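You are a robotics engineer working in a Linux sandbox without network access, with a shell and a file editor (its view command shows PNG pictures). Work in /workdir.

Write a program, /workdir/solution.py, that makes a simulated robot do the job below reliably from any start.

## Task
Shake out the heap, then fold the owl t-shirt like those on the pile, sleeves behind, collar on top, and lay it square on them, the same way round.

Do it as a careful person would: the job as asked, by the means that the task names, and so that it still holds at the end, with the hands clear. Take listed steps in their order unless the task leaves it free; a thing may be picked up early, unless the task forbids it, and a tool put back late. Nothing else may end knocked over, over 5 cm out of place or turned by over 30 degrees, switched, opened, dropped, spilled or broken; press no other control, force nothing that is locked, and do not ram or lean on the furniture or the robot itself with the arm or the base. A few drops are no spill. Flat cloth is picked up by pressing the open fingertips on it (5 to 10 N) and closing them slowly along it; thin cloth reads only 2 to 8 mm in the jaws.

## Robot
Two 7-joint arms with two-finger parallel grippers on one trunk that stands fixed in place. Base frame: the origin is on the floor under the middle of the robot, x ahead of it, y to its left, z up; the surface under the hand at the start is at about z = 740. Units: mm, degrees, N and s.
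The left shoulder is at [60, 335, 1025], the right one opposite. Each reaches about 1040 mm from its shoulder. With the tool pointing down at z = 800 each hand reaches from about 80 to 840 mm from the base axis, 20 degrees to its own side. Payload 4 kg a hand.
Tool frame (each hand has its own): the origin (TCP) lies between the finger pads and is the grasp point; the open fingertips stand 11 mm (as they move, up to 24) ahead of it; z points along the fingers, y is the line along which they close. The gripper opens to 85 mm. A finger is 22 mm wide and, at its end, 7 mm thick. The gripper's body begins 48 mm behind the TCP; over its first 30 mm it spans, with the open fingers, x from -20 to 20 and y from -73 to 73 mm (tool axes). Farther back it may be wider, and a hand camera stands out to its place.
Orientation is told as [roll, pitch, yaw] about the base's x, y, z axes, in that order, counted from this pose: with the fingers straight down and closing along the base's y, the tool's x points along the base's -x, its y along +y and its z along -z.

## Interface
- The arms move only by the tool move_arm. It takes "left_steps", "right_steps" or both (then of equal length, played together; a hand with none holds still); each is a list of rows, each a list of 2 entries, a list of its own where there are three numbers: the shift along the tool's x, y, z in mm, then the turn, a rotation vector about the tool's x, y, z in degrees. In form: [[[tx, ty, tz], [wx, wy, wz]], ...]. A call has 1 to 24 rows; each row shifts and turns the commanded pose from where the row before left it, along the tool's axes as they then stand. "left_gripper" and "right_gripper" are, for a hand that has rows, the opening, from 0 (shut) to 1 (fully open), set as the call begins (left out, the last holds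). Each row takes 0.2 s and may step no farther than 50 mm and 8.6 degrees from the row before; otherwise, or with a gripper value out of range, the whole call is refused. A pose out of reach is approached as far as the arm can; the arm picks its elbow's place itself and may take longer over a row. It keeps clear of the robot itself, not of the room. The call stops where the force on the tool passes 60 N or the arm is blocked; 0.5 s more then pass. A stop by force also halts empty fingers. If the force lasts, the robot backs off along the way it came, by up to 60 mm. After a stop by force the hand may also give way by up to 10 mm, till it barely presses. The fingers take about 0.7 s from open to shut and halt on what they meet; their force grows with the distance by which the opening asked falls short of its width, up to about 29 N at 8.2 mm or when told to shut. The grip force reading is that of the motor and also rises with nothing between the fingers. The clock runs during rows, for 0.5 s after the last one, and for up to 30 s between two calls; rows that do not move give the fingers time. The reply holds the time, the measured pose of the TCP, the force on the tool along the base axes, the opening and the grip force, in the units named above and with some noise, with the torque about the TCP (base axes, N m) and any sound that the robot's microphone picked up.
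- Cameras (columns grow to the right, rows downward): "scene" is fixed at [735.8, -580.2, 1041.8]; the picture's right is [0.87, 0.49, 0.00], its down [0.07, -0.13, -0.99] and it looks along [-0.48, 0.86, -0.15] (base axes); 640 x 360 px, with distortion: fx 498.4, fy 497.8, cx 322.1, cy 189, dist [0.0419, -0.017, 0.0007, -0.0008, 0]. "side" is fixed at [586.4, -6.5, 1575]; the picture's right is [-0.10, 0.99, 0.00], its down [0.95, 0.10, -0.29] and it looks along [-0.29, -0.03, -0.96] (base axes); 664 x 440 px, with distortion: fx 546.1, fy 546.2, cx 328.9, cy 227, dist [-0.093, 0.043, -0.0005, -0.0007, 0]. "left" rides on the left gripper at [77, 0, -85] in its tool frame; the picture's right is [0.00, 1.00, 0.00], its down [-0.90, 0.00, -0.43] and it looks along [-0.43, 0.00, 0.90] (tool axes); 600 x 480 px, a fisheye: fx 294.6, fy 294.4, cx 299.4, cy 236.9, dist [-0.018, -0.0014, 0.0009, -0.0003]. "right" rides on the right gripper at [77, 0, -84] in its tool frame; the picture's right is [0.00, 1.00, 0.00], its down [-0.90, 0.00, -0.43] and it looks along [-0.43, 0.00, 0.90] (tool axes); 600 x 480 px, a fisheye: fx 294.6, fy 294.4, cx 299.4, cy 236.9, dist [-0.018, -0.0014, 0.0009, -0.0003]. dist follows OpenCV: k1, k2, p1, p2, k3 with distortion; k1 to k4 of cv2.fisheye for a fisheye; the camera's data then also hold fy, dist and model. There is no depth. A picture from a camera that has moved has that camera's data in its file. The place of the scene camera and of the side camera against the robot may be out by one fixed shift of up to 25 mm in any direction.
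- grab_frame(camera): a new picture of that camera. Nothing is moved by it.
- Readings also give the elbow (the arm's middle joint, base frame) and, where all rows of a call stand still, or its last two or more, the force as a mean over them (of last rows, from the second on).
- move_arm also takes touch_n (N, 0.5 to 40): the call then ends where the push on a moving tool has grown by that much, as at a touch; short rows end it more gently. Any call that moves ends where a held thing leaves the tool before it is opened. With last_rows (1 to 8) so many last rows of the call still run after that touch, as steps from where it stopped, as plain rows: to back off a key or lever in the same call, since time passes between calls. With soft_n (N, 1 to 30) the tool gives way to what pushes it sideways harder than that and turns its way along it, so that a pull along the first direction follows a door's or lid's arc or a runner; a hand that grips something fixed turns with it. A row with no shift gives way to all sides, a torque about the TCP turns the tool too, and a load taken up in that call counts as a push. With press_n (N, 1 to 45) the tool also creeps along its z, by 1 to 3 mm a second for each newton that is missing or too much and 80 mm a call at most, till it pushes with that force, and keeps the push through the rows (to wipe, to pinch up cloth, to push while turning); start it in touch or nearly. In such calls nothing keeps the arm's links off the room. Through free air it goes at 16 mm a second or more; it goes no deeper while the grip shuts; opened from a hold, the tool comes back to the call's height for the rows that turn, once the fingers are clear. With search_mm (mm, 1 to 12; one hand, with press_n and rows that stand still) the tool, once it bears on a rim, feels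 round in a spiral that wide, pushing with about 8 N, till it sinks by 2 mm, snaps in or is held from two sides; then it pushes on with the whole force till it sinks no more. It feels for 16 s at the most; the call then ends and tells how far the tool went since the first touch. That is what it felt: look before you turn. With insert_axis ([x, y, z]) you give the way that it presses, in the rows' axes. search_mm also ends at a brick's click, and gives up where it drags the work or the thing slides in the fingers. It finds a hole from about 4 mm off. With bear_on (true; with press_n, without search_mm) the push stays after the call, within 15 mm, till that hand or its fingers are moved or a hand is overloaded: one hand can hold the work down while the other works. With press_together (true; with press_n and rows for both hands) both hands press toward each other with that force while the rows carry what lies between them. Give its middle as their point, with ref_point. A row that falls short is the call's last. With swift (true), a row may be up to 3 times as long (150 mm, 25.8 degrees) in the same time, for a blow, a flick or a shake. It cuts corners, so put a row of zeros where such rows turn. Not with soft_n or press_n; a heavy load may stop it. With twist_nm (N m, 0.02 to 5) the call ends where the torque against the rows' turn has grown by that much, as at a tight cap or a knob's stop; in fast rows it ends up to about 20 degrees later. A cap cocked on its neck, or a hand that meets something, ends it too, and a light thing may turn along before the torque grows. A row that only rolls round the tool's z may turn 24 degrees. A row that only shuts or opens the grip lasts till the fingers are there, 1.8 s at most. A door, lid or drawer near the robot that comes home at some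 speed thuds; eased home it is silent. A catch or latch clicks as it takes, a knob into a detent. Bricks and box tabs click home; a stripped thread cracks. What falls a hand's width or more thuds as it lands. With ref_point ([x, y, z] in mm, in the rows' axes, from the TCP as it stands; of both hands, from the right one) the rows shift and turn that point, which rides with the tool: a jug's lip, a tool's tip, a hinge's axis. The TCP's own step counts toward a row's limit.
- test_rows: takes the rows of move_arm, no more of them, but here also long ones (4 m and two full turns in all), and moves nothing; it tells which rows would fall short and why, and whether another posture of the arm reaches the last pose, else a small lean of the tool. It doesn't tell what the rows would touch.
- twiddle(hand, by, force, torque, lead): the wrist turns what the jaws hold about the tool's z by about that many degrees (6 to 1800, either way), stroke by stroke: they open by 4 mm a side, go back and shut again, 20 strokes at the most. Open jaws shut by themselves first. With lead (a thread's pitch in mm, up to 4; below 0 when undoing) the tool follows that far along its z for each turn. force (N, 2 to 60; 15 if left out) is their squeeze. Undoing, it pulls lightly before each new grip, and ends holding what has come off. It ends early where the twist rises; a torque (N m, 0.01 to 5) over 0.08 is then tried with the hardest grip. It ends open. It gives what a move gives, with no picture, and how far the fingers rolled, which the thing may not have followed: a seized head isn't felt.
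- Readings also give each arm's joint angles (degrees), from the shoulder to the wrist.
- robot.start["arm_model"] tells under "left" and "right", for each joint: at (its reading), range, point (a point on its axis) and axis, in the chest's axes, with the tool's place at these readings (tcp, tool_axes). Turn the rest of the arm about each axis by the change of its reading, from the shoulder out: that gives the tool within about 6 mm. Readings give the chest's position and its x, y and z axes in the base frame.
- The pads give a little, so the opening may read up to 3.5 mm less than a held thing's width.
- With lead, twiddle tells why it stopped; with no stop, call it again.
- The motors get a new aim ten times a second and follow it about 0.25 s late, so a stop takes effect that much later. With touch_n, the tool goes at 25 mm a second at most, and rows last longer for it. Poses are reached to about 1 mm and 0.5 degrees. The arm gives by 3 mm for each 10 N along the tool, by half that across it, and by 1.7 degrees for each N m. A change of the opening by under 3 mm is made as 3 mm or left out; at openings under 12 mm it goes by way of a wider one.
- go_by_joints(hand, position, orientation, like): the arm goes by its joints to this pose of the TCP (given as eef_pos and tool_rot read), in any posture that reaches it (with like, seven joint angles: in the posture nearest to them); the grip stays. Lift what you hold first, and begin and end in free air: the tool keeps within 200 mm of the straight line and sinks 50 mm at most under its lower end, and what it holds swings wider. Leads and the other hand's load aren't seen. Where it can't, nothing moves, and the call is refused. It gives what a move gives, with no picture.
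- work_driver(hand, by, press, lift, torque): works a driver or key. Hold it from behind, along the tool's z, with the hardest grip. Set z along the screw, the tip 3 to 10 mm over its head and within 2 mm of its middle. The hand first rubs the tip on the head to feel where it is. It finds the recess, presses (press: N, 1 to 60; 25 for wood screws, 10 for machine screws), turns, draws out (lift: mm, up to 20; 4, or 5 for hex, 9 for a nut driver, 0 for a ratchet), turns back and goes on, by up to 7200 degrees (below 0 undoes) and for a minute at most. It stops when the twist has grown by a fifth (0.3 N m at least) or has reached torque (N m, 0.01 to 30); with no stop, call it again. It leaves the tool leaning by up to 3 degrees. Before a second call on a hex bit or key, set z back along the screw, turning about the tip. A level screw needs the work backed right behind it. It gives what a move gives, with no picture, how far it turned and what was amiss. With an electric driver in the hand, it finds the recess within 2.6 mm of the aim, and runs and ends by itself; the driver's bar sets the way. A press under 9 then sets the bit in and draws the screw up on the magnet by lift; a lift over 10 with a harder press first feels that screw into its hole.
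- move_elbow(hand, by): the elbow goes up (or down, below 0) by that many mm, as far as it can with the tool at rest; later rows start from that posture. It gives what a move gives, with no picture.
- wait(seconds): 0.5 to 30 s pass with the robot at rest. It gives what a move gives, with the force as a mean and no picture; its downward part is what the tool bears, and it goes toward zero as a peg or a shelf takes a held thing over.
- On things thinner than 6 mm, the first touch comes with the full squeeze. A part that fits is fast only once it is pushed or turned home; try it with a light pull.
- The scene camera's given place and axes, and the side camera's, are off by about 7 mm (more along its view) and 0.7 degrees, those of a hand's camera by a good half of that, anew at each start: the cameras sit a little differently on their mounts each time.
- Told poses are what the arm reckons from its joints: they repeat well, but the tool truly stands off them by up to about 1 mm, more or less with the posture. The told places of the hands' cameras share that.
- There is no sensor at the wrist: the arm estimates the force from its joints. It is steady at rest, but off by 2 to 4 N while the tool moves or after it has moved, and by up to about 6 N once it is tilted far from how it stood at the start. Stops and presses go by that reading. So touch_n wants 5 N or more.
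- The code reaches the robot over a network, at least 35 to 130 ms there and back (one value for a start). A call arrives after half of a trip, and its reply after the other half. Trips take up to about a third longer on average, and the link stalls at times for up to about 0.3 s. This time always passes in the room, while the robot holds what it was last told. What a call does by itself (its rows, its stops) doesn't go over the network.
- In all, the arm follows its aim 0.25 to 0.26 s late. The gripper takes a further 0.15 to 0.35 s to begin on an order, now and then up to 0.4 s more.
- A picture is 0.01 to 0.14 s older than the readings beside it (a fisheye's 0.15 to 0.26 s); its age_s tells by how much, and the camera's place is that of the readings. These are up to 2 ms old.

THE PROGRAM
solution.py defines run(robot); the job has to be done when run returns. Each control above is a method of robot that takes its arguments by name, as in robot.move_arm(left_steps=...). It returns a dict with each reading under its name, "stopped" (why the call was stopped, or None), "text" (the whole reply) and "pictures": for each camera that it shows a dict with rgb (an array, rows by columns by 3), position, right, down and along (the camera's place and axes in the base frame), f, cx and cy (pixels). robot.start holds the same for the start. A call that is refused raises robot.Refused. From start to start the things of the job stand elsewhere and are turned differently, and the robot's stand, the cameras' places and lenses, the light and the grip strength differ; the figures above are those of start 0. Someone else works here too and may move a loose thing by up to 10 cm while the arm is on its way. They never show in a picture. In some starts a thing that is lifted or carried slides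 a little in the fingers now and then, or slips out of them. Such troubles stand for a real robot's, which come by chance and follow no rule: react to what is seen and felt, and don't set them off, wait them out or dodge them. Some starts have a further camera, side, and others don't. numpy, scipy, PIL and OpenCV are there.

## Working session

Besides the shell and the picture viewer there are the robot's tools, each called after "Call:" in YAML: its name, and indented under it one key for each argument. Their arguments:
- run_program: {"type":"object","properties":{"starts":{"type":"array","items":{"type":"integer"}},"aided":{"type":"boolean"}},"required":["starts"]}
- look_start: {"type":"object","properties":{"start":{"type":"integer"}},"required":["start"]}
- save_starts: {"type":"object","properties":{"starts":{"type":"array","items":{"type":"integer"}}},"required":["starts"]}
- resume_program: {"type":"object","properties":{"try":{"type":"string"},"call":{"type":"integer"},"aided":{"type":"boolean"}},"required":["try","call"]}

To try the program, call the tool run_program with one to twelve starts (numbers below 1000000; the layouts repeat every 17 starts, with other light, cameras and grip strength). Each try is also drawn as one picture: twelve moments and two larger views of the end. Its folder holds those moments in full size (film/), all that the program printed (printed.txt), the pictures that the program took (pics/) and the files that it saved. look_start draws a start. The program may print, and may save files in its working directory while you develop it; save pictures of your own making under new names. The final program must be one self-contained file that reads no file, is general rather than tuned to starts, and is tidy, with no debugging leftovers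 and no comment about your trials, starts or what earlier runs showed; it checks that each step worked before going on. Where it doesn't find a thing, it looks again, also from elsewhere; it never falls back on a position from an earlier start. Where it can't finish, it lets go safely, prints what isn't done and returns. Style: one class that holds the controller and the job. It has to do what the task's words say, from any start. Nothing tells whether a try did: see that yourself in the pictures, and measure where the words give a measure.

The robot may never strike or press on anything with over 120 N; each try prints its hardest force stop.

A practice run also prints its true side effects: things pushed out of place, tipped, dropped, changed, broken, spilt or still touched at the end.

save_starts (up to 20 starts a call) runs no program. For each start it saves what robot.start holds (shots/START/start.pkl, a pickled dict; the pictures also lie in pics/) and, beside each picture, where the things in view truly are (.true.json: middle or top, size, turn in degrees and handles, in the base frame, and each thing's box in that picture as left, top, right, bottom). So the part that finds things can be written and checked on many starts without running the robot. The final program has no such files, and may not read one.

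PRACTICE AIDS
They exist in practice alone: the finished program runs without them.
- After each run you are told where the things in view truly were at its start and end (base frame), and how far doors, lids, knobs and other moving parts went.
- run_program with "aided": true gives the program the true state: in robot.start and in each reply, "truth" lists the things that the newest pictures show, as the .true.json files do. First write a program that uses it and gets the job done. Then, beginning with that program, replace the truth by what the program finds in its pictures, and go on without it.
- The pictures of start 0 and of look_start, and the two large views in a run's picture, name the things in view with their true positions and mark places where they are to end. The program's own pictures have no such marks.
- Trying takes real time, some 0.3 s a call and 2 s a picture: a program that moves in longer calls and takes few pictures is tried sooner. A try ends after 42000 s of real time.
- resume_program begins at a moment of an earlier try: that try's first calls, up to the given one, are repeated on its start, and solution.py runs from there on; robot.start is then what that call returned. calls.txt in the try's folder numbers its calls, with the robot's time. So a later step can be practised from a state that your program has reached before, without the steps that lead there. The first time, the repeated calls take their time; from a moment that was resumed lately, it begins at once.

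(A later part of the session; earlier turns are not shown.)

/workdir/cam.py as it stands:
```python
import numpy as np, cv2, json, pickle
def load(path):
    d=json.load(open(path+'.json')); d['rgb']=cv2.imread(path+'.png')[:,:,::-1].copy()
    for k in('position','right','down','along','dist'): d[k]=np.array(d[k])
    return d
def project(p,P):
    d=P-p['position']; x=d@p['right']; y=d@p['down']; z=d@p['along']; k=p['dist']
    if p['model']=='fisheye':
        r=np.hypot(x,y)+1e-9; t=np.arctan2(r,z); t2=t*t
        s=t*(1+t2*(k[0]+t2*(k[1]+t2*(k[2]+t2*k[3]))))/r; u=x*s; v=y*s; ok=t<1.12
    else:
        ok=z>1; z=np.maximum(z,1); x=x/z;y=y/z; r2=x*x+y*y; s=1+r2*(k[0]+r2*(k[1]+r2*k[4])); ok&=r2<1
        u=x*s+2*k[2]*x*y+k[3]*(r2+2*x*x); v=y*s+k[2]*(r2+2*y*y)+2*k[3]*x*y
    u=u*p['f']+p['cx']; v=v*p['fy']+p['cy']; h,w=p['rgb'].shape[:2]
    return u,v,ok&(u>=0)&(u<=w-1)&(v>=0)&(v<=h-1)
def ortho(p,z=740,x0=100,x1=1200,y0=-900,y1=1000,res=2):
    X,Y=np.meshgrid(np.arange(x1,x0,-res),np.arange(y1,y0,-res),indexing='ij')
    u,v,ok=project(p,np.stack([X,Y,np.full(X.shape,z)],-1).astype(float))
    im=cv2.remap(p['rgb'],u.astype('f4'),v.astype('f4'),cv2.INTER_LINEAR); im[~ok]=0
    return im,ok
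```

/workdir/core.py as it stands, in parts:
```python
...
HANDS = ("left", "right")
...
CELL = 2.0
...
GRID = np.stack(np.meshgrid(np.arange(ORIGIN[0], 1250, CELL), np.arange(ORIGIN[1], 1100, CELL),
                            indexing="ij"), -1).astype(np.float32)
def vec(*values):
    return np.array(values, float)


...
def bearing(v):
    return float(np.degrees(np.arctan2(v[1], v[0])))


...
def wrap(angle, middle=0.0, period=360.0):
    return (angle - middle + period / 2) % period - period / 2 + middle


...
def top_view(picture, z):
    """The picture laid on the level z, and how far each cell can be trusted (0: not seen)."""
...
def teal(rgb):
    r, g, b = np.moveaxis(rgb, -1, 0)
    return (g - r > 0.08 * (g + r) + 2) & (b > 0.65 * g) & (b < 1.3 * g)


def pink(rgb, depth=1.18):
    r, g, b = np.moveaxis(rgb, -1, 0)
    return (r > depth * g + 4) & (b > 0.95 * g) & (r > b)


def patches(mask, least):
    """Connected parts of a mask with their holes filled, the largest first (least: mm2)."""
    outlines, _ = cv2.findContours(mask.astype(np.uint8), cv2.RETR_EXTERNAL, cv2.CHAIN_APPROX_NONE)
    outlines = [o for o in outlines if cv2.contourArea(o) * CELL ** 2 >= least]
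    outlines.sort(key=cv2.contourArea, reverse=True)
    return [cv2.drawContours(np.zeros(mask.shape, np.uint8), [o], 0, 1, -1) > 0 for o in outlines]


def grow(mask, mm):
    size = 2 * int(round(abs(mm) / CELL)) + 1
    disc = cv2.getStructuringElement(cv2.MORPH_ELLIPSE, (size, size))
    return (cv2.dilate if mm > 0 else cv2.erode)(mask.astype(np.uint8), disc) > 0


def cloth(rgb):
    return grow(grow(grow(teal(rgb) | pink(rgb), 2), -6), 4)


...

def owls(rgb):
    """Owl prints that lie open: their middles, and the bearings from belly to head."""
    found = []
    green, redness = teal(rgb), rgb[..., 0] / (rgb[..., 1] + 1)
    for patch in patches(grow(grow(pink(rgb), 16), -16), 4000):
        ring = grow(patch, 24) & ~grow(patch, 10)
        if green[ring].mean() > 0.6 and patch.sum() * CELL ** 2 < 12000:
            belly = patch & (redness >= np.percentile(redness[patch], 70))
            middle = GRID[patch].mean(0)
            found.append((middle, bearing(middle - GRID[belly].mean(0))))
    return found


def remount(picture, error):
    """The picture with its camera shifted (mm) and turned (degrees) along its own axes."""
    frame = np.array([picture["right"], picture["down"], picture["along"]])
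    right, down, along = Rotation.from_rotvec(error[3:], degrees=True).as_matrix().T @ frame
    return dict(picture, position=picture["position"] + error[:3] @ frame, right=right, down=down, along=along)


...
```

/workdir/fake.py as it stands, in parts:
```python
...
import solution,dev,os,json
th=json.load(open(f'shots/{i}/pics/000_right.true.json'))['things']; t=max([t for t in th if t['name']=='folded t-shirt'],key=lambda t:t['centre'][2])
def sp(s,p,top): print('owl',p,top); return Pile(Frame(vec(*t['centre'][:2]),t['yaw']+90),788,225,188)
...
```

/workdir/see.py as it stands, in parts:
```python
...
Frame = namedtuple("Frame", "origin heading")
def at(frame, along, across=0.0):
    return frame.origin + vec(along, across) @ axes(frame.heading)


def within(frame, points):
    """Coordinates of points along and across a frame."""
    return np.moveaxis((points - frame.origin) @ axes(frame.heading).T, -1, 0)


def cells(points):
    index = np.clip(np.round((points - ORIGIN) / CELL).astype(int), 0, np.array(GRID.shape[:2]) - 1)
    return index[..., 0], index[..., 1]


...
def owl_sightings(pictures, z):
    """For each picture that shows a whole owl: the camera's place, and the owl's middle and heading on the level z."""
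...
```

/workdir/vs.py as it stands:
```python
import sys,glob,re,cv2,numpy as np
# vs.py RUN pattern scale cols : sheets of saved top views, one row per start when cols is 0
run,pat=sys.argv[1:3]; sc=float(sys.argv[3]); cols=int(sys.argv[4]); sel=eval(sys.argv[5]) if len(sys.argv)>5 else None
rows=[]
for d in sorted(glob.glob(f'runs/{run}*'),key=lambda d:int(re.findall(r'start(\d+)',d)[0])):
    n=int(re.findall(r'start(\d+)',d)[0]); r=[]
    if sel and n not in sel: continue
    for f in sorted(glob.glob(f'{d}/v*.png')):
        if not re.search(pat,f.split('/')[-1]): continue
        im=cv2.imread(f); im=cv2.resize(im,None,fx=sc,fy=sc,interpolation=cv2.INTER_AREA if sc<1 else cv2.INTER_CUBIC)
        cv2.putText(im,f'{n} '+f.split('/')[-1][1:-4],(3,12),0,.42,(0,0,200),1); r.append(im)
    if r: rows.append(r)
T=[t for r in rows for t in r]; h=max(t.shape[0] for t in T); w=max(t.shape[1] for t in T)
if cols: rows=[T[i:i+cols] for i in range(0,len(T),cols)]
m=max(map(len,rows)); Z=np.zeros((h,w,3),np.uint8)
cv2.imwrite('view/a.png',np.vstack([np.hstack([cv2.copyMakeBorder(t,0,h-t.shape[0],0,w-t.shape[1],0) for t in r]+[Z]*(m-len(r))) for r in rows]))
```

View /workdir/view/a.png

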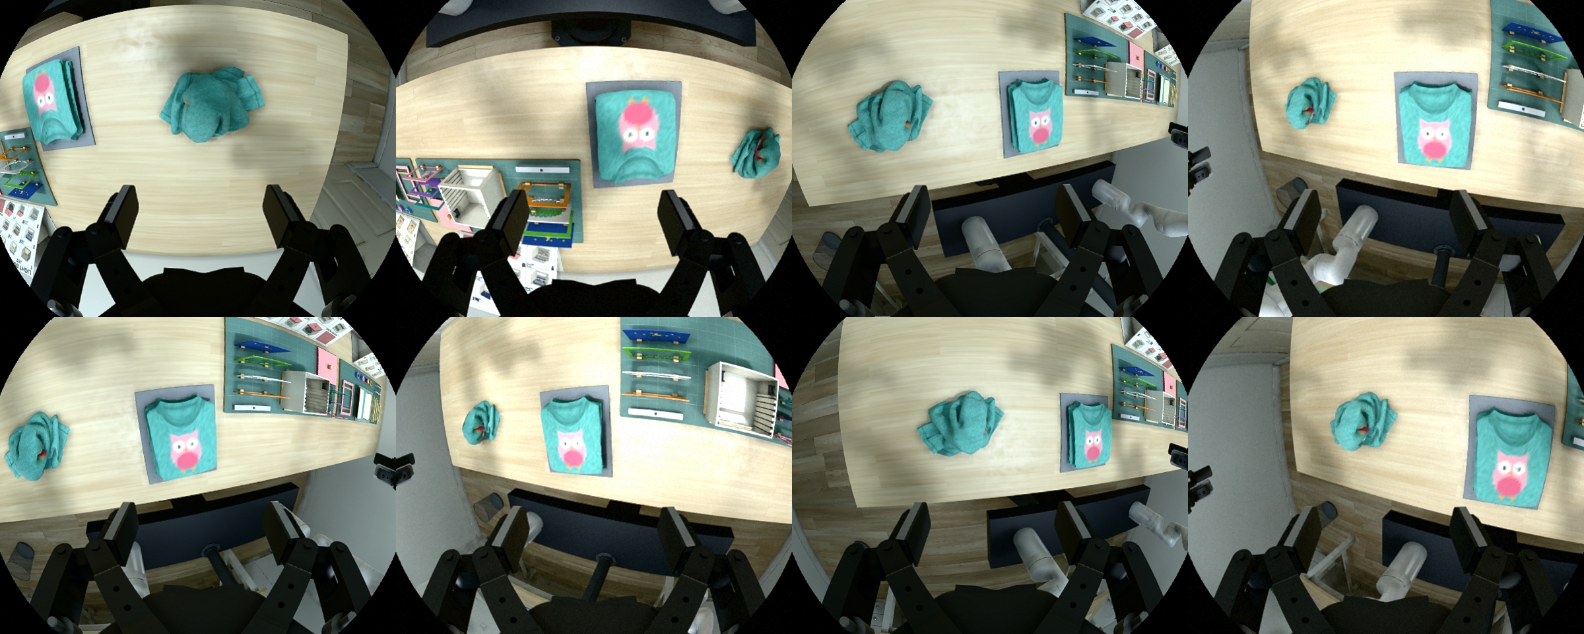

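```bash
cd /workdir && python - <<'E'
import glob,cv2,numpy as np
from job import *
from cam import load
fs=sorted(f for f in glob.glob('runs/013_start23/pics/*.png') if 'left' in f or 'right' in f)
T=[]
for f in fs:
    p=load(f[:-4]); rgb,w=top_view(p,785)
    i,j=cells(vec(448,109)); s=np.s_[i-70:i+70,j-70:j+70]
    pk=pink(rgb); P=patches(grow(grow(pk,16),-16)&(np.linalg.norm(GRID-(448,109),axis=-1)<120),500)
    print(f[-14:],[int(q.sum()*4) for q in P],owls(rgb),rgb[i,j],rgb[i-20,j],rgb[i+40,j+30])
    a=rgb[s].astype(np.uint8)[:,:,::-1]; b=a.copy(); b[pk[s]]=(0,0,255); b[teal(rgb)[s]]=(0,128,0)
    T.append(np.vstack([a,b]))
cv2.imwrite('view/a.png',cv2.resize(np.hstack(T),None,fx=1.4,fy=1.4))
E
```

```text
s/000_left.png [3224] [] [241. 222. 235.] [236. 141. 176.] [ 89. 177. 178.]
/000_right.png [3680, 868] [] [255. 201. 224.] [254. 160. 182.] [ 91. 177. 175.]
s/004_left.png [3276] [] [248. 253. 255.] [232. 123. 161.] [ 88. 176. 177.]
/005_right.png [2876] [] [253. 219. 241.] [253. 145. 171.] [ 93. 190. 187.]
s/009_left.png [3400] [] [254. 234. 247.] [249. 129. 171.] [ 72. 161. 160.]
/010_right.png [2744] [] [254. 229. 250.] [252. 152. 181.] [ 82. 174. 169.]
s/014_left.png [3192] [] [246. 255. 255.] [231. 123. 162.] [ 87. 173. 173.]
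/015_right.png [6416] [(array([413.76685, 108.21571], dtype=float32), 6.89995002746582)] [254. 194. 214.] [247. 130. 154.] [ 76. 159. 156.]
```

View /workdir/view/a.png

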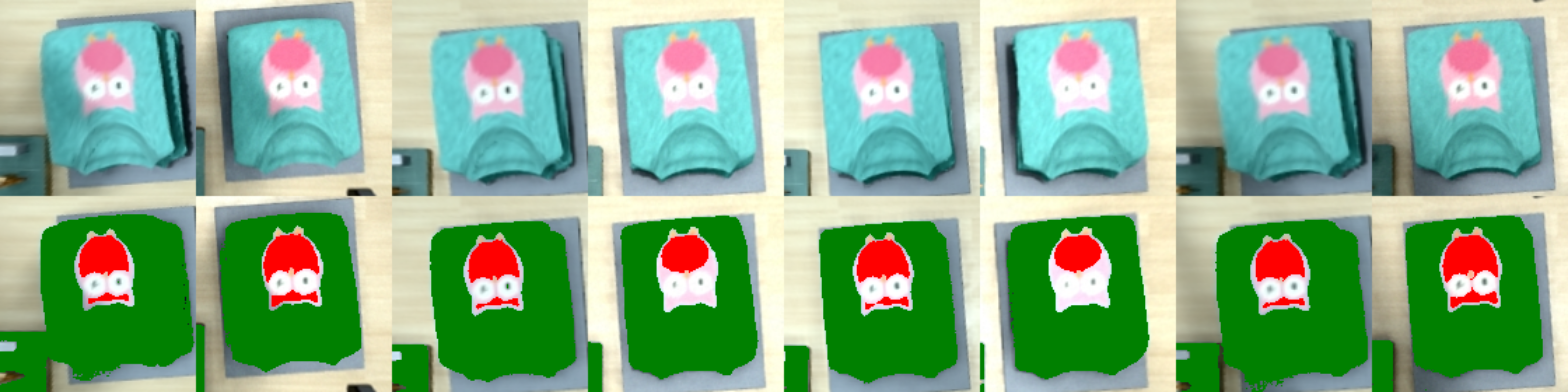

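Call:
save_starts:
  starts: [17,18,19,20,21,22,23,24,25,26,27,28,29,30,31,32,33,900001,900002,900003]

```text
shots/17: start.pkl, pics/000_scene.true.json, pics/000_right.true.json, pics/000_left.true.json, pics/000_side.true.json
shots/18: start.pkl, pics/000_scene.true.json, pics/000_right.true.json, pics/000_left.true.json, pics/000_side.true.json
shots/19: start.pkl, pics/000_scene.true.json, pics/000_right.true.json, pics/000_left.true.json, pics/000_side.true.json
shots/20: start.pkl, pics/000_scene.true.json, pics/000_right.true.json, pics/000_left.true.json, pics/000_side.true.json
shots/21: start.pkl, pics/000_scene.true.json, pics/000_right.true.json, pics/000_left.true.json, pics/000_side.true.json
shots/22: start.pkl, pics/000_scene.true.json, pics/000_right.true.json, pics/000_left.true.json, pics/000_side.true.json
shots/23: start.pkl, pics/000_scene.true.json, pics/000_right.true.json, pics/000_left.true.json, pics/000_side.true.json
shots/24: start.pkl, pics/000_scene.true.json, pics/000_right.true.json, pics/000_left.true.json, pics/000_side.true.json
shots/25: start.pkl, pics/000_scene.true.json, pics/000_right.true.json, pics/000_left.true.json, pics/000_side.true.json
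shots/26: start.pkl, pics/000_scene.true.json, pics/000_right.true.json, pics/000_left.true.json, pics/000_side.true.json
shots/27: start.pkl, pics/000_scene.true.json, pics/000_right.true.json, pics/000_left.true.json, pics/000_side.true.json
shots/28: start.pkl, pics/000_scene.true.json, pics/000_right.true.json, pics/000_left.true.json, pics/000_side.true.json
shots/29: start.pkl, pics/000_scene.true.json, pics/000_right.true.json, pics/000_left.true.json, pics/000_side.true.json
shots/30: start.pkl, pics/000_scene.true.json, pics/000_right.true.json, pics/000_left.true.json, pics/000_side.true.json
shots/31: start.pkl, pics/000_scene.true.json, pics/000_right.true.json, pics/000_left.true.json, pics/000_side.true.json
shots/32: start.pkl, pics/000_scene.true.json, pics/000_right.true.json, pics/000_left.true.json, pics/000_side.true.json
shots/33: start.pkl, pics/000_scene.true.json, pics/000_right.true.json, pics/000_left.true.json, pics/000_side.true.json
shots/900001: start.pkl, pics/000_scene.true.json, pics/000_right.true.json, pics/000_left.true.json, pics/000_side.true.json
shots/900002: start.pkl, pics/000_scene.true.json, pics/000_right.true.json, pics/000_left.true.json, pics/000_side.true.json
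shots/900003: start.pkl, pics/000_scene.true.json, pics/000_right.true.json, pics/000_left.true.json, pics/000_side.true.json
```

Call:
save_starts:
  starts: [900004,900005,900006,900007,900008,900009,900010,900011,900012,900013,900014,900015,900016,900017,900018,900019,900020,900021,900022,900023]

```text
shots/900004: start.pkl, pics/000_scene.true.json, pics/000_right.true.json, pics/000_left.true.json, pics/000_side.true.json
shots/900005: start.pkl, pics/000_scene.true.json, pics/000_right.true.json, pics/000_left.true.json, pics/000_side.true.json
shots/900006: start.pkl, pics/000_scene.true.json, pics/000_right.true.json, pics/000_left.true.json, pics/000_side.true.json
shots/900007: start.pkl, pics/000_scene.true.json, pics/000_right.true.json, pics/000_left.true.json, pics/000_side.true.json
shots/900008: start.pkl, pics/000_scene.true.json, pics/000_right.true.json, pics/000_left.true.json, pics/000_side.true.json
shots/900009: start.pkl, pics/000_scene.true.json, pics/000_right.true.json, pics/000_left.true.json, pics/000_side.true.json
shots/900010: start.pkl, pics/000_scene.true.json, pics/000_right.true.json, pics/000_left.true.json, pics/000_side.true.json
shots/900011: start.pkl, pics/000_scene.true.json, pics/000_right.true.json, pics/000_left.true.json, pics/000_side.true.json
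shots/900012: start.pkl, pics/000_scene.true.json, pics/000_right.true.json, pics/000_left.true.json, pics/000_side.true.json
shots/900013: start.pkl, pics/000_scene.true.json, pics/000_right.true.json, pics/000_left.true.json, pics/000_side.true.json
shots/900014: start.pkl, pics/000_scene.true.json, pics/000_right.true.json, pics/000_left.true.json, pics/000_side.true.json
shots/900015: start.pkl, pics/000_scene.true.json, pics/000_right.true.json, pics/000_left.true.json, pics/000_side.true.json
shots/900016: start.pkl, pics/000_scene.true.json, pics/000_right.true.json, pics/000_left.true.json, pics/000_side.true.json
shots/900017: start.pkl, pics/000_scene.true.json, pics/000_right.true.json, pics/000_left.true.json, pics/000_side.true.json
shots/900018: start.pkl, pics/000_scene.true.json, pics/000_right.true.json, pics/000_left.true.json, pics/000_side.true.json
shots/900019: start.pkl, pics/000_scene.true.json, pics/000_right.true.json, pics/000_left.true.json, pics/000_side.true.json
shots/900020: start.pkl, pics/000_scene.true.json, pics/000_right.true.json, pics/000_left.true.json, pics/000_side.true.json
shots/900021: start.pkl, pics/000_scene.true.json, pics/000_right.true.json, pics/000_left.true.json, pics/000_side.true.json
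shots/900022: start.pkl, pics/000_scene.true.json, pics/000_right.true.json, pics/000_left.true.json, pics/000_side.true.json
shots/900023: start.pkl, pics/000_scene.true.json, pics/000_right.true.json, pics/000_left.true.json, pics/000_side.true.json
```

Call:
save_starts:
  starts: [900024,900025,900026,900027,900028,900029,900030,900031,900032,900033,900034,900035,900036,900037,900038,900039,900040,900041,900042,900043]

```text
shots/900024: start.pkl, pics/000_scene.true.json, pics/000_right.true.json, pics/000_left.true.json, pics/000_side.true.json
shots/900025: start.pkl, pics/000_scene.true.json, pics/000_right.true.json, pics/000_left.true.json, pics/000_side.true.json
shots/900026: start.pkl, pics/000_scene.true.json, pics/000_right.true.json, pics/000_left.true.json, pics/000_side.true.json
shots/900027: start.pkl, pics/000_scene.true.json, pics/000_right.true.json, pics/000_left.true.json, pics/000_side.true.json
shots/900028: start.pkl, pics/000_scene.true.json, pics/000_right.true.json, pics/000_left.true.json, pics/000_side.true.json
shots/900029: start.pkl, pics/000_scene.true.json, pics/000_right.true.json, pics/000_left.true.json, pics/000_side.true.json
shots/900030: start.pkl, pics/000_scene.true.json, pics/000_right.true.json, pics/000_left.true.json, pics/000_side.true.json
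shots/900031: start.pkl, pics/000_scene.true.json, pics/000_right.true.json, pics/000_left.true.json, pics/000_side.true.json
shots/900032: start.pkl, pics/000_scene.true.json, pics/000_right.true.json, pics/000_left.true.json, pics/000_side.true.json
shots/900033: start.pkl, pics/000_scene.true.json, pics/000_right.true.json, pics/000_left.true.json, pics/000_side.true.json
shots/900034: start.pkl, pics/000_scene.true.json, pics/000_right.true.json, pics/000_left.true.json, pics/000_side.true.json
shots/900035: start.pkl, pics/000_scene.true.json, pics/000_right.true.json, pics/000_left.true.json, pics/000_side.true.json
shots/900036: start.pkl, pics/000_scene.true.json, pics/000_right.true.json, pics/000_left.true.json, pics/000_side.true.json
shots/900037: start.pkl, pics/000_scene.true.json, pics/000_right.true.json, pics/000_left.true.json, pics/000_side.true.json
shots/900038: start.pkl, pics/000_scene.true.json, pics/000_right.true.json, pics/000_left.true.json, pics/000_side.true.json
shots/900039: start.pkl, pics/000_scene.true.json, pics/000_right.true.json, pics/000_left.true.json, pics/000_side.true.json
shots/900040: start.pkl, pics/000_scene.true.json, pics/000_right.true.json, pics/000_left.true.json, pics/000_side.true.json
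shots/900041: start.pkl, pics/000_scene.true.json, pics/000_right.true.json, pics/000_left.true.json, pics/000_side.true.json
shots/900042: start.pkl, pics/000_scene.true.json, pics/000_right.true.json, pics/000_left.true.json, pics/000_side.true.json
shots/900043: start.pkl, pics/000_scene.true.json, pics/000_right.true.json, pics/000_left.true.json, pics/000_side.true.json
```

```bash
cd /workdir && python - <<'E'
import re
s=open('core.py').read()
old=s[s.index('def owls(rgb):'):s.index('def remount(')]
new='''def owls(rgb):
    """Owl prints that lie open: their middles, and the bearings from belly to head."""
    found = []
    redness = rgb[..., 0] / (rgb[..., 1] + 1)
    labels, _ = ndimage.label(grow(grow(~teal(rgb), 2), -8))
    sizes = np.bincount(labels.ravel()) * CELL ** 2
    for label in np.flatnonzero((sizes > 2500) & (sizes < 9000)):
        for patch in patches(grow(labels == label, 6), 5000):
            if 0.2 < pink(rgb[patch]).mean() and cv2.minEnclosingCircle(GRID[patch])[1] < 75:
                belly = patch & (redness >= np.percentile(redness[patch], 75))
                middle = GRID[patch].mean(0)
                found.append((middle, bearing(middle - GRID[belly].mean(0))))
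    return found


'''
open('core.py','w').write(s.replace(old,new))
E
cat > t12.py <<'E'
import glob,pickle,json,sys
from multiprocessing import Pool
from job import *
def one(n):
    st=pickle.load(open(f'shots/{n}/start.pkl','rb')); out=f'{n:7d}'; T=[]
    th=sum([json.load(open(f))['things'] for f in glob.glob(f'shots/{n}/pics/*.true.json')],[])
    t=max([t for t in th if t['name']=='folded t-shirt'],key=lambda t:t['centre'][2]); F=Frame(vec(*t['centre'][:2]),t['yaw']+90)
    o=[t for t in th if t['name'].startswith('owl')][0]
    best=None
    for h in HANDS:
        p=st['pictures'][h]; rgb,w=top_view(p,785); vis=grow(w>0.1,-70)[cells(at(F,-35))]
        S=owl_sightings([p],785)
        out+=f' | {h} vis {int(vis)} '+str([(np.round(within(F,m)).astype(int).tolist(),round(wrap(a-F.heading))) for _,m,a in S])
        if best is None or w[cells(F.origin)]>best[0]: best=(w[cells(F.origin)],rgb)
    rgb=np.pad(best[1],((80,80),(80,80),(0,0))); i,j=cells(F.origin); s=np.s_[i:i+160,j:j+160]
    a=rgb[s].astype(np.uint8)[:,:,::-1].copy(); m=cloth(rgb[s]); cv2.drawContours(a,cv2.findContours(m.astype(np.uint8),1,1)[0],-1,(0,0,255),1); cv2.putText(a,str(n),(2,10),0,.4,(255,0,0))
    return out,a
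if __name__=='__main__':
    N=sorted(int(d.split('/')[1]) for d in glob.glob('shots/*'))
    R=Pool(6).map(one,N)
    for o,_ in R: print(o)
    T=[a for _,a in R]
    while len(T)%11: T.append(T[0]*0)
    cv2.imwrite('view/a.png',np.vstack([np.hstack(T[i:i+11]) for i in range(0,len(T),11)]))
E
nproc; python t12.py
```

```text
2
      0 | left vis 1 [([-41, 3], 1)] | right vis 1 [([-34, 5], 2)]
      1 | left vis 0 [] | right vis 0 []
      2 | left vis 1 [([-36, -8], 3)] | right vis 1 [([-29, -1], 2)]
      3 | left vis 0 [([-43, 6], 1)] | right vis 0 []
      4 | left vis 0 [] | right vis 1 [([-44, 0], 1)]
      5 | left vis 0 [] | right vis 1 [([-35, 2], 0)]
      6 | left vis 0 [] | right vis 1 [([-40, 2], 7)]
      7 | left vis 0 [] | right vis 1 [([-35, -1], 0)]
      8 | left vis 1 [([-40, 7], 1)] | right vis 1 [([-37, 7], 2)]
      9 | left vis 0 [] | right vis 1 [([-41, 6], 0)]
     10 | left vis 0 [] | right vis 1 [([-32, 2], 3)]
     11 | left vis 1 [([-34, 13], 1)] | right vis 1 [([-33, 5], 2)]
     12 | left vis 0 [] | right vis 1 [([-34, 10], 0)]
     13 | left vis 1 [([-40, 2], 1)] | right vis 1 [([-32, -1], 1)]
     14 | left vis 0 [] | right vis 1 [([-41, 0], 0)]
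     15 | left vis 0 [] | right vis 1 [([-36, 1], 1)]
     16 | left vis 0 [] | right vis 1 [([-35, -1], 1)]
     17 | left vis 1 [([-45, -9], -1)] | right vis 1 [([-37, 3], 2)]
     18 | left vis 0 [] | right vis 1 [([-40, 3], -1)]
     19 | left vis 0 [] | right vis 1 [([-38, 0], 2)]
     20 | left vis 0 [] | right vis 0 []
     21 | left vis 0 [] | right vis 1 [([-42, 3], 2)]
     22 | left vis 1 [([-37, 11], -1)] | right vis 0 []
     23 | left vis 1 [([-33, 11], 2)] | right vis 1 [([-36, -1], 4)]
     24 | left vis 0 [] | right vis 0 []
     25 | left vis 0 [] | right vis 1 [([-32, 2], 4)]
     26 | left vis 1 [([-37, 2], 1)] | right vis 1 [([-38, -3], 2)]
     27 | left vis 0 [] | right vis 1 [([-30, 10], 3)]
     28 | left vis 0 [] | right vis 1 [([-43, -3], 1)]
     29 | left vis 0 [] | right vis 1 [([-39, 4], 0)]
     30 | left vis 0 [] | right vis 1 [([-31, 0], 1)]
     31 | left vis 0 [] | right vis 1 [([-31, -2], 1)]
     32 | left vis 0 [([-39, 12], 1)] | right vis 1 [([-41, -2], 1)]
     33 | left vis 1 [([-36, 7], 2)] | right vis 1 [([-35, 8], 3)]
 900001 | left vis 0 [] | right vis 1 [([-40, 9], 2)]
 900002 | left vis 0 [] | right vis 1 [([-35, 10], 0)]
 900003 | left vis 1 [([-36, 2], 1)] | right vis 1 [([-37, 0], 4)]
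 900004 | left vis 0 [] | right vis 1 [([-40, 0], 0)]
 900005 | left vis 1 [([-28, 5], -1)] | right vis 1 [([-33, 5], 0)]
 900006 | left vis 1 [([-35, 8], 1)] | right vis 1 [([-32, 7], 3)]
 900007 | left vis 0 [] | right vis 1 [([-34, 2], 2)]
 900008 | left vis 0 [] | right vis 1 [([-32, -1], 2)]
 900009 | left vis 0 [] | right vis 1 [([-38, 0], 0)]
 900010 | left vis 1 [([-39, 7], 2)] | right vis 1 [([-40, 3], 4)]
 900011 | left vis 0 [] | right vis 1 [([-35, 7], 1)]
 900012 | left vis 1 [([-45, 5], 3)] | right vis 1 [([-31, 4], 3)]
 900013 | left vis 0 [] | right vis 1 [([-35, -1], 2)]
 900014 | left vis 1 [([-39, 5], -3)] | right vis 1 [([-38, -1], -1)]
 900015 | left vis 0 [] | right vis 0 []
 900016 | left vis 0 [] | right vis 1 [([-42, 2], 2)]
 900017 | left vis 0 [] | right vis 0 []
 900018 | left vis 0 [] | right vis 0 []
 900019 | left vis 0 [] | right vis 0 []
 900020 | left vis 1 [([-36, -9], 1)] | right vis 1 [([-43, 1], 4)]
 900021 | left vis 0 [] | right vis 1 [([-36, 5], 0)]
 900022 | left vis 0 [] | right vis 1 [([-36, 1], 1)]
 900023 | left vis 0 [] | right vis 1 [([-39, 8], 2)]
 900024 | left vis 0 [] | right vis 0 []
 900025 | left vis 0 [] | right vis 1 [([-38, 2], 1)]
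 900026 | left vis 0 [] | right vis 1 [([-32, 1], 0)]
 900027 | left vis 0 [] | right vis 1 [([-38, 4], 2)]
 900028 | left vis 0 [] | right vis 1 [([-38, 1], 2)]
 900029 | left vis 0 [] | right vis 1 [([-36, 6], 2)]
 900030 | left vis 0 [] | right vis 1 [([-39, 3], 1)]
 900031 | left vis 0 [] | right vis 1 [([-35, 2], 2)]
 900032 | left vis 0 [] | right vis 1 [([-37, 3], 1)]
 900033 | left vis 0 [] | right vis 1 [([-34, 11], 3)]
 900034 | left vis 0 [] | right vis 0 []
 900035 | left vis 0 [] | right vis 1 [([-39, 7], 1)]
 900036 | left vis 0 [] | right vis 1 [([-34, 2], 0)]
 900037 | left vis 1 [([-34, -1], 8)] | right vis 1 [([-36, 5], 7)]
 900038 | left vis 0 [] | right vis 1 [([-37, 6], 1)]
 900039 | left vis 0 [] | right vis 1 [([-32, 5], 3)]
 900040 | left vis 1 [([-41, 1], 0)] | right vis 1 [([-36, 7], 2)]
 900041 | left vis 0 [] | right vis 1 [([-31, 9], 2)]
 900042 | left vis 0 [] | right vis 1 [([-31, 2], 3)]
 900043 | left vis 0 [] | right vis 1 [([-37, 3], 0)]
```

View /workdir/view/a.png

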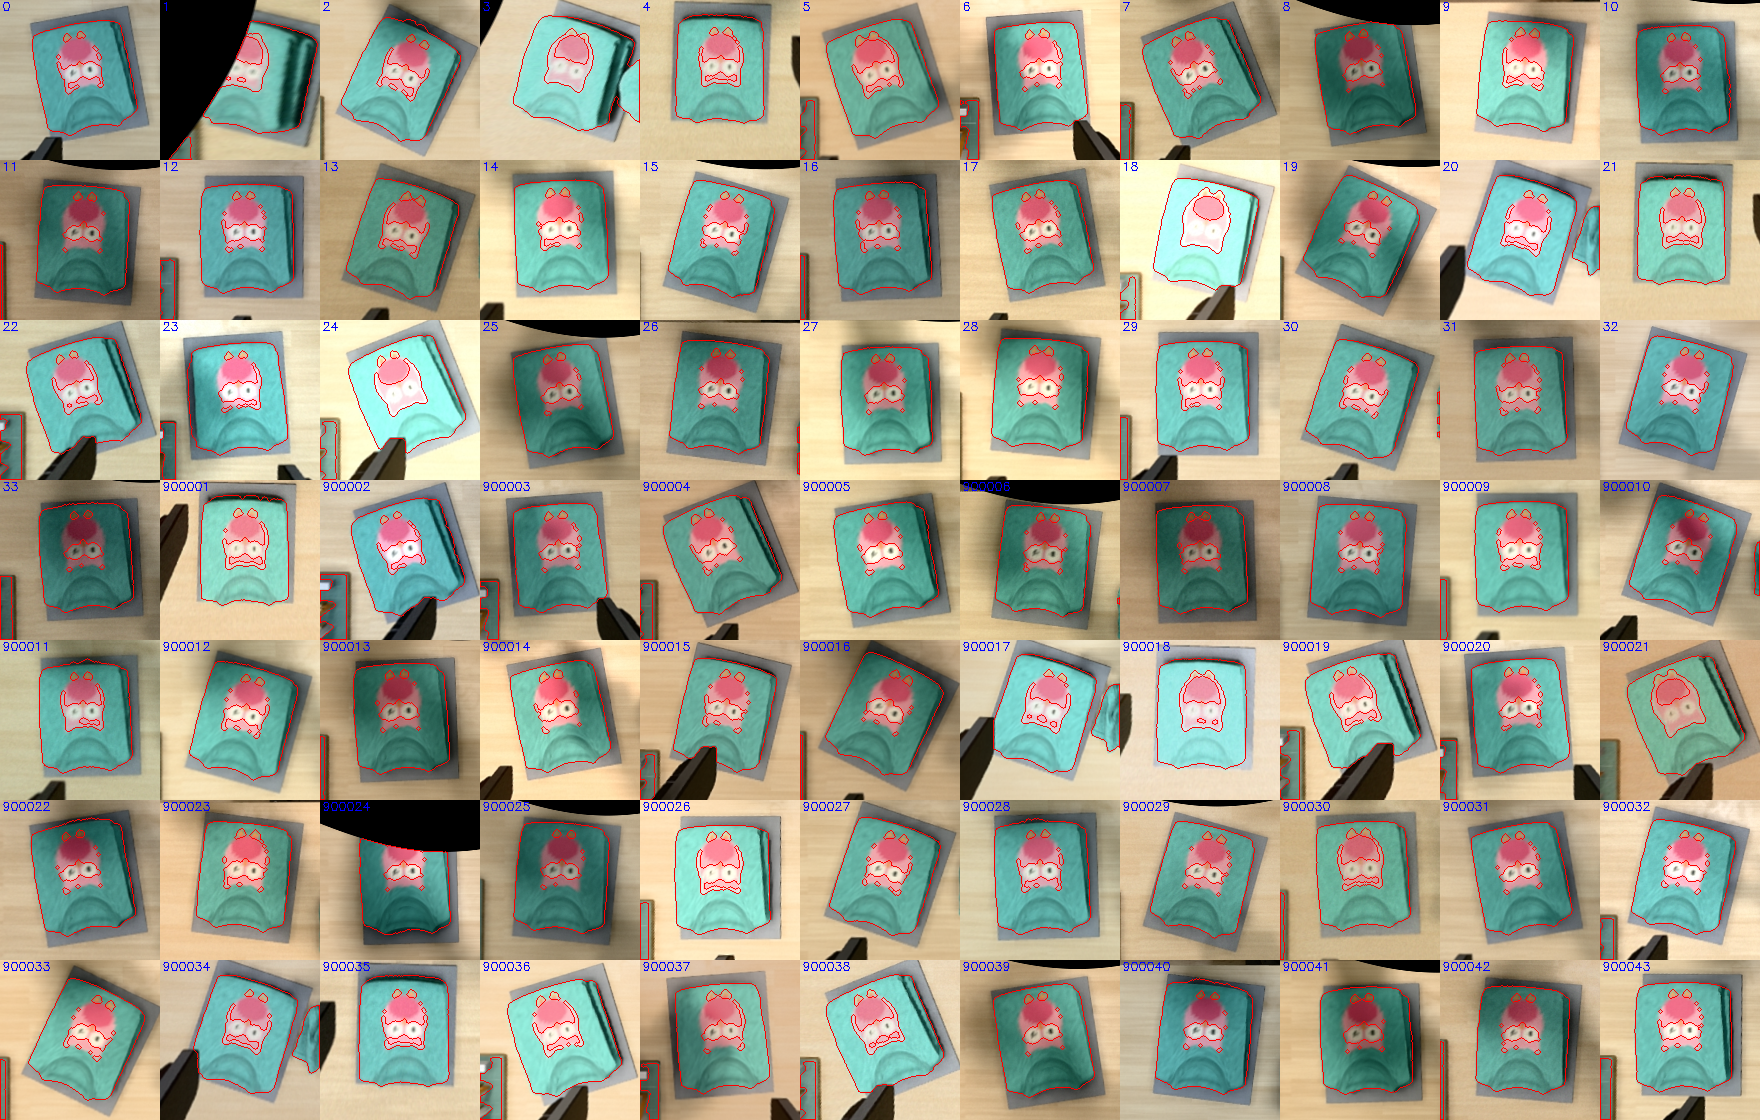

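```bash
cd /workdir && cat > t13.py <<'E'
import glob,pickle,json,sys
from job import *
R=[]
for n in sorted(int(d.split('/')[1]) for d in glob.glob('shots/*')):
    st=pickle.load(open(f'shots/{n}/start.pkl','rb'))
    for h in HANDS:
        p=st['pictures'][h]; rgb,w=top_view(p,785); whole=grow(w>0.1,-70)
        for m,a in owls(rgb):
            if not whole[cells(m)]: continue
            F=Frame(m,a); u,v=within(F,GRID); belly=np.hypot(u+22,v)<14; head=(np.abs(u-40)<3)&(np.abs(v)<18); wing=(np.abs(u+5)<6)&(np.abs(np.abs(v)-29)<3); t=(np.abs(u)<30)&(np.abs(np.abs(v)-62)<8)
            f=lambda k:np.median(rgb[k],0)
            b,wg,tt=f(belly),f(wing),f(t); R.append((b[0]/b[1],wg[0]/wg[1],(b[0]-b[1]),(wg[0]-wg[1]),tt[1]-tt[0],tt[1]/tt[0],n,h))
for r in sorted(R)[:14]+sorted(R)[14:-6:6]+sorted(R)[-6:]: print(*[round(float(x),2) for x in r[:6]],*r[6:])
E
python t13.py
```

```text
1.49 1.12 84.0 28.0 74.0 1.41 18 right
1.6 1.23 86.0 44.0 86.0 1.61 3 left
1.73 1.32 107.0 62.0 78.5 1.57 900037 left
1.79 1.29 104.0 54.0 88.0 1.67 900038 right
1.81 1.26 107.0 51.0 98.0 2.0 23 left
1.81 1.32 113.0 61.0 88.0 1.62 900036 right
1.82 1.35 111.0 65.0 77.0 1.58 22 left
1.83 1.29 90.0 47.0 77.0 1.79 32 left
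1.83 1.32 110.0 60.0 82.0 1.59 900001 right
1.84 1.29 99.0 51.0 84.0 1.83 0 left
1.84 1.31 107.0 56.0 83.5 1.64 21 right
1.85 1.31 117.0 60.0 89.0 1.62 900026 right
1.92 1.38 101.0 60.0 73.0 1.71 17 left
1.92 1.32 110.0 57.0 84.0 1.73 4 right
1.95 1.37 106.5 62.0 84.0 1.76 900020 left
2.03 1.39 109.0 66.0 69.0 1.7 900012 left
2.13 1.36 103.0 56.0 79.0 1.98 0 right
2.17 1.41 128.0 71.0 86.0 1.85 15 right
2.25 1.42 120.0 71.5 80.0 1.88 900012 right
2.29 1.41 112.0 68.0 81.0 1.86 26 left
2.33 1.45 119.5 69.0 72.0 1.77 900029 right
2.4 1.52 120.0 87.0 77.0 1.92 900020 right
2.44 1.45 135.0 76.5 82.5 1.95 900005 right
2.64 1.56 115.0 73.0 60.0 1.95 900016 right
2.79 1.57 120.0 73.0 69.0 1.88 900039 right
3.11 1.56 97.0 57.0 57.0 2.36 11 right
3.27 1.54 96.5 64.0 70.0 2.0 900022 right
3.27 1.59 100.0 56.0 57.0 2.46 900013 right
3.41 1.66 89.0 55.0 51.0 2.46 900007 right
3.5 1.55 75.0 42.0 53.0 2.43 33 right
3.88 1.62 98.0 58.0 67.0 2.31 900041 right
3.95 1.56 94.5 56.0 73.0 2.06 900010 right
```

```bash
cd /workdir && grep -h "# hem\|# flat\|# strip\|# packet\|END\|VARIANT" runs/013_start*/printed.txt | cut -c1-220; python vs.py 013 'spread' 0.6 0
```

```text
VARIANT 11 (19, 4, 26) (0, 0, 1)
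   # hem 80 ([660.0, -214.0], -128.0) False None area 27692
   # hem 7 ([632.0, 49.0], -92.0) True None area 95112
   # hem 11 ([716.0, -81.0], -174.0) False None area 91724
   # hem 9 ([862.0, -89.0], -180.0) False 430.3 area 137448
   # flat ([432.0, -85.0], 179.5) [158, 156, 157, 189, 176] [-156, -158, -159, -208, -169] len 435 collar [0.0, 0.0]
   # strip ([445.0, -84.0], 180.0) [89, 92, 94, 89, 98] [-78, -90, -92, -94, -92] len 431 collar [0.0, 2.5]
   # packet ([442.0, -81.0], 180.0) [95, 91, 97, 99] [-99, -95, -93, -91] len 216 collar [-0.2, 5.7]
   END hem [[69, 80], [33, -112]] cuffs [[50, -46], [18, 68]] neck [121, -4] box [[-113, -92], [104, -111], [114, 96], [-90, 100]] top 823.0
   # hem 77 ([595.0, -160.0], 60.0) False None area 32436
   # hem 57 ([673.0, -111.0], -142.0) False None area 52120
   # hem 12 ([604.0, -267.0], 86.0) True None area 99536
   # hem 5 ([726.0, -62.0], -178.0) False None area 97192
   # hem 8 ([865.0, -82.0], -178.0) False 428.6 area 139292
VARIANT 14 (19, 4, 26) (0, 0, 0)
   # hem 76 ([541.0, 241.0], -120.0) False None area 28372
   # hem 9 ([447.0, 69.0], 70.0) False None area 95696
   # hem 16 ([725.0, 150.0], 174.0) False 426.9 area 136940
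   # flat ([301.0, 194.0], 174.0) [147, 156, 162, 228, 192] [-151, -152, -155, -189, -160] len 433 collar [0.0, 0.0]
   # strip ([312.0, 193.0], 173.6) [88, 91, 94, 93, 98] [-84, -92, -94, -93, -98] len 431 collar [-0.0, 8.6]
   # packet ([316.0, 192.0], 173.6) [91, 93, 99, 102] [-98, -95, -95, -96] len 238 collar [-3.5, 11.4]
   END hem [[41, 71], [32, -74]] cuffs [[31, 9], [34, 69]] neck [113, -10] box [[-129, -80], [100, -97], [105, 98], [-116, 98]] top 821.0
   END hem [[60, 97], [77, -60]] cuffs [[57, 1], [63, 101]] neck [122, -4] box [[-103, -91], [115, -102], [89, 147], [-101, 88]] top 820.0
VARIANT 12 (19, 4, 26) (0, 0, 0)
   # hem 78 ([670.0, 10.0], -140.0) False None area 29008
   # hem 78 ([687.0, -11.0], -160.0) False None area 29168
   # hem 25 ([689.0, 150.0], 172.0) False None area 79856
   # hem 7 ([637.0, -66.0], 88.0) False None area 124724
   # hem 24 ([828.0, 112.0], 170.0) False 411.7 area 129804
   # flat ([418.0, 148.0], 176.1) [131, 147, 157, 180, 193] [-142, -149, -155, -222, -177] len 429 collar [-0.1, 1.5]
   # strip ([422.0, 165.0], 172.5) [125, 110, 83, 90, 101] [-80, -91, -94, -92, -93] len 427 collar [0.0, 2.8]
   # packet ([427.0, 161.0], 172.5) [96, 104, 107, 96] [-107, -102, -100, -95] len 232 collar [-1.1, 3.3]
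   END hem [[56, 93], [2, -98]] cuffs [[58, -1], [59, -11]] neck [122, 15] box [[-99, -105], [122, -72], [103, 108], [-102, 105]] top 821.0
   END hem [[85, 93], [-5, -115]] cuffs [[76, -105], [95, 50]] neck [124, 36] box [[-121, -95], [131, -64], [105, 147], [-87, 105]] top 828.0
VARIANT 14 (19, 4, 26) (0, 0, 0)
   # hem 79 ([704.0, 346.0], -122.0) False None area 26944
   # hem 10 ([619.0, 229.0], 84.0) True None area 100356
   # hem 10 ([619.0, 229.0], 84.0) True None area 100940
   # hem 9 ([619.0, 230.0], 82.0) True None area 100316
   # hem 10 ([619.0, 231.0], 80.0) True None area 100040
   # hem 8 ([621.0, 232.0], 80.0) True None area 100640
   # hem 9 ([624.0, 231.0], 80.0) True None area 100216
   # hem 9 ([625.0, 233.0], 78.0) True None area 100172
   # hem 9 ([628.0, 233.0], 78.0) True None area 99044
   # hem 9 ([632.0, 233.0], 78.0) True None area 100320
   # hem 10 ([632.0, 233.0], 78.0) True None area 100092
   # hem 10 ([632.0, 233.0], 78.0) True None area 100224
VARIANT 11 (19, 4, 26) (0, 0, 1)
   # hem 78 ([594.0, 6.0], -132.0) False None area 28288
   # hem 8 ([544.0, -94.0], 94.0) False None area 92108
   # hem 8 ([814.0, 13.0], -178.0) False 427.3 area 137296
   # flat ([387.0, -1.0], -178.1) [157, 157, 158, 209, 179] [-157, -157, -158, -201, -163] len 434 collar [0.0, 0.0]
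   # strip ([396.0, 11.0], -179.9) [83, 91, 93, 96, 101] [-81, -90, -94, -97, -101] len 435 collar [0.1, 5.8]
   # packet ([405.0, 14.0], -179.9) [99, 97, 99, 97] [-91, -97, -101, -101] len 227 collar [-0.4, 1.6]
   END hem [[65, 51], [64, -33]] cuffs [[50, -27], [-7, 57]] neck [116, 13] box [[-116, 87], [-106, -98], [113, -85], [91, 116]] top 822.0
   # hem 64 ([599.0, 52.0], -118.0) False None area 36368
   # hem 49 ([737.0, 41.0], 160.0) True None area 83508
   # hem 39 ([444.0, 22.0], -12.0) True None area 82964
   # hem 31 ([397.0, -24.0], 2.0) False None area 77732
   # hem 41 ([760.0, -47.0], -160.0) False None area 90624
   # hem 11 ([805.0, -9.0], 178.0) False None area 130532
   # hem 12 ([808.0, -8.0], -180.0) False 421.6 area 128736
VARIANT 4 (19, 4, 26) (0, 35, 0)
VARIANT 3 (15, 8, 22) (2, 35, 1)
   # hem 77 ([581.0, 75.0], -152.0) False None area 28664
   # hem 11 ([542.0, -49.0], 102.0) False None area 90856
   # hem 8 ([819.0, 32.0], -178.0) False 432.3 area 140212
   # flat ([387.0, 17.0], -178.1) [157, 159, 159, 212, 175] [-158, -159, -157, -215, -168] len 435 collar [0.0, 0.0]
   # strip ([396.0, 24.0], -179.5) [88, 93, 94, 95, 94] [-87, -91, -94, -95, -98] len 438 collar [-0.1, 4.3]
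   # packet ([404.0, 27.0], -179.5) [98, 98, 98, 95] [-97, -96, -99, -99] len 222 collar [-0.6, 2.5]
   END hem [[59, 75], [58, -70]] cuffs [[26, -42], [65, 8]] neck [122, -10] box [[-97, 98], [-106, -101], [113, -98], [99, 100]] top 823.0
   # hem 70 ([551.0, -55.0], 68.0) False None area 26972
   # hem 27 ([668.0, 52.0], 148.0) True None area 83092
   # hem 76 ([570.0, 214.0], -138.0) False None area 91264
   # hem 48 ([347.0, 47.0], -2.0) False None area 106664
   # hem 73 ([476.0, 16.0], 70.0) False None area 75980
   # hem 24 ([424.0, 34.0], 2.0) True None area 103944
   # hem 33 ([717.0, 31.0], 176.0) False None area 109688
   # hem 19 ([830.0, 20.0], -178.0) False 408.3 area 131736
VARIANT 5 (27, 5, 32) (1, 35, 0)
   # hem 78 ([486.0, -0.0], -128.0) False None area 28192
   # hem 9 ([404.0, -58.0], 80.0) False None area 88592
   # hem 8 ([676.0, 42.0], -180.0) False 426.3 area 137340
   # flat ([250.0, 32.0], -178.5) [153, 156, 160, 220, 180] [-156, -156, -156, -199, -173] len 430 collar [0.0, 0.0]
   # strip ([263.0, 31.0], -177.2) [82, 88, 92, 96, 100] [-69, -84, -92, -96, -100] len 428 collar [0.1, 3.9]
   # packet ([274.0, 33.0], -177.2) [97, 98, 99, 97] [-92, -95, -101, -103] len 232 collar [-1.6, -2.2]
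   END hem [[19, 37], [26, -32]] cuffs [[66, -49], [30, 48]] neck [119, -5] box [[-120, 69], [-110, -90], [116, -100], [91, 104]] top 824.0
   END hem [[30, 28], [54, -40]] cuffs [[67, -81], [42, 32]] neck [120, -4] box [[-111, 72], [-87, -93], [111, -119], [115, 103]] top 825.0
VARIANT 0 (19, 4, 26) (0, 0, 0)
   # hem 77 ([529.0, 51.0], -122.0) False None area 28564
   # hem 9 ([456.0, 17.0], 86.0) False None area 97436
   # hem 8 ([730.0, 126.0], -178.0) False 427.8 area 140404
   # flat ([302.0, 113.0], -178.2) [158, 157, 157, 216, 189] [-157, -158, -160, -213, -175] len 435 collar [0.0, 0.0]
   # strip ([312.0, 116.0], -177.9) [86, 95, 100, 99, 100] [-81, -93, -101, -100, -100] len 435 collar [0.0, 4.5]
   # packet ([317.0, 118.0], -177.9) [102, 101, 101, 96] [-100, -99, -103, -101] len 232 collar [-0.9, 1.6]
   END hem [[39, 40], [4, -108]] cuffs [[58, -41], [36, 48]] neck [120, -8] box [[-119, -102], [105, -109], [98, 103], [-107, 95]] top 822.0
   END hem [[64, 53], [56, -96]] cuffs [[83, -70], [62, 58]] neck [125, 10] box [[-89, -86], [122, -115], [106, 116], [-100, 90]] top 819.0
VARIANT 5 (27, 5, 32) (1, 35, 0)
   # hem 78 ([543.0, -62.0], -124.0) False None area 28632
   # hem 8 ([405.0, -99.0], 94.0) False None area 97792
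   # hem 9 ([676.0, 8.0], -180.0) False 434.4 area 139336
   # flat ([242.0, 0.0], -178.8) [158, 160, 161, 211, 179] [-159, -159, -159, -204, -163] len 438 collar [0.0, 0.0]
   # strip ([254.0, 8.0], -180.1) [79, 87, 91, 91, 101] [-77, -86, -91, -93, -98] len 438 collar [-0.2, 11.2]
   # packet ([260.0, 6.0], -180.1) [91, 92, 99, 102] [-95, -93, -98, -96] len 228 collar [-1.3, 10.1]
   END hem [[39, 28], [37, -28]] cuffs [[35, -49], [39, 13]] neck [121, -5] box [[-108, -86], [115, -93], [106, 96], [-108, 89]] top 822.0
   END hem [[48, 21], [55, -19]] cuffs [[48, -41], [63, 11]] neck [122, -9] box [[-98, -90], [122, -99], [103, 111], [-104, 85]] top 820.0
VARIANT 5 (27, 5, 32) (1, 35, 0)
   # hem 78 ([552.0, -36.0], -122.0) False None area 28264
   # hem 8 ([439.0, -32.0], 86.0) False None area 96212
   # hem 6 ([714.0, 67.0], -180.0) False 431.4 area 139216
   # flat ([283.0, 63.0], -179.4) [159, 156, 157, 212, 176] [-157, -158, -159, -203, -178] len 435 collar [0.0, 0.0]
   # strip ([300.0, 68.0], -179.8) [74, 87, 93, 93, 100] [-77, -88, -93, -94, -100] len 432 collar [-0.0, 5.9]
   # packet ([304.0, 66.0], -179.8) [93, 93, 100, 104] [-97, -95, -98, -98] len 230 collar [-3.9, 7.9]
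   END hem [[44, 53], [21, -46]] cuffs [[46, -31], [37, 22]] neck [121, -10] box [[-119, -91], [104, -106], [108, 99], [-116, 91]] top 820.0
   END hem [[61, 40], [52, -51]] cuffs [[58, -38], [84, 33]] neck [124, -13] box [[-103, -98], [114, -108], [115, 106], [-103, 87]] top 823.0
VARIANT 11 (19, 4, 26) (0, 0, 1)
   # hem 76 ([527.0, -116.0], -140.0) False None area 28992
   # hem 12 ([409.0, -96.0], 80.0) False None area 98904
   # hem 7 ([680.0, -12.0], -180.0) False 431.3 area 138328
   # flat ([249.0, -4.0], 178.7) [159, 157, 159, 223, 170] [-157, -157, -159, -196, -172] len 436 collar [0.0, 0.0]
   # strip ([261.0, -1.0], 178.6) [88, 94, 95, 98, 103] [-80, -89, -97, -99, -101] len 434 collar [-0.0, 3.9]
   # packet ([271.0, -4.0], 178.6) [98, 100, 101, 99] [-97, -98, -103, -100] len 233 collar [-0.1, -0.8]
   END hem [[48, 54], [34, -71]] cuffs [[38, -13], [23, 69]] neck [121, 7] box [[-107, -100], [112, -97], [92, 107], [-115, 89]] top 820.0
   # hem 76 ([420.0, 111.0], -66.0) False 169.4 area 35976
   # hem 34 ([287.0, 37.0], 64.0) False None area 68200
   # hem 18 ([510.0, 191.0], -92.0) False None area 112148
   # hem 7 ([674.0, -7.0], -180.0) False 433.0 area 140012
```

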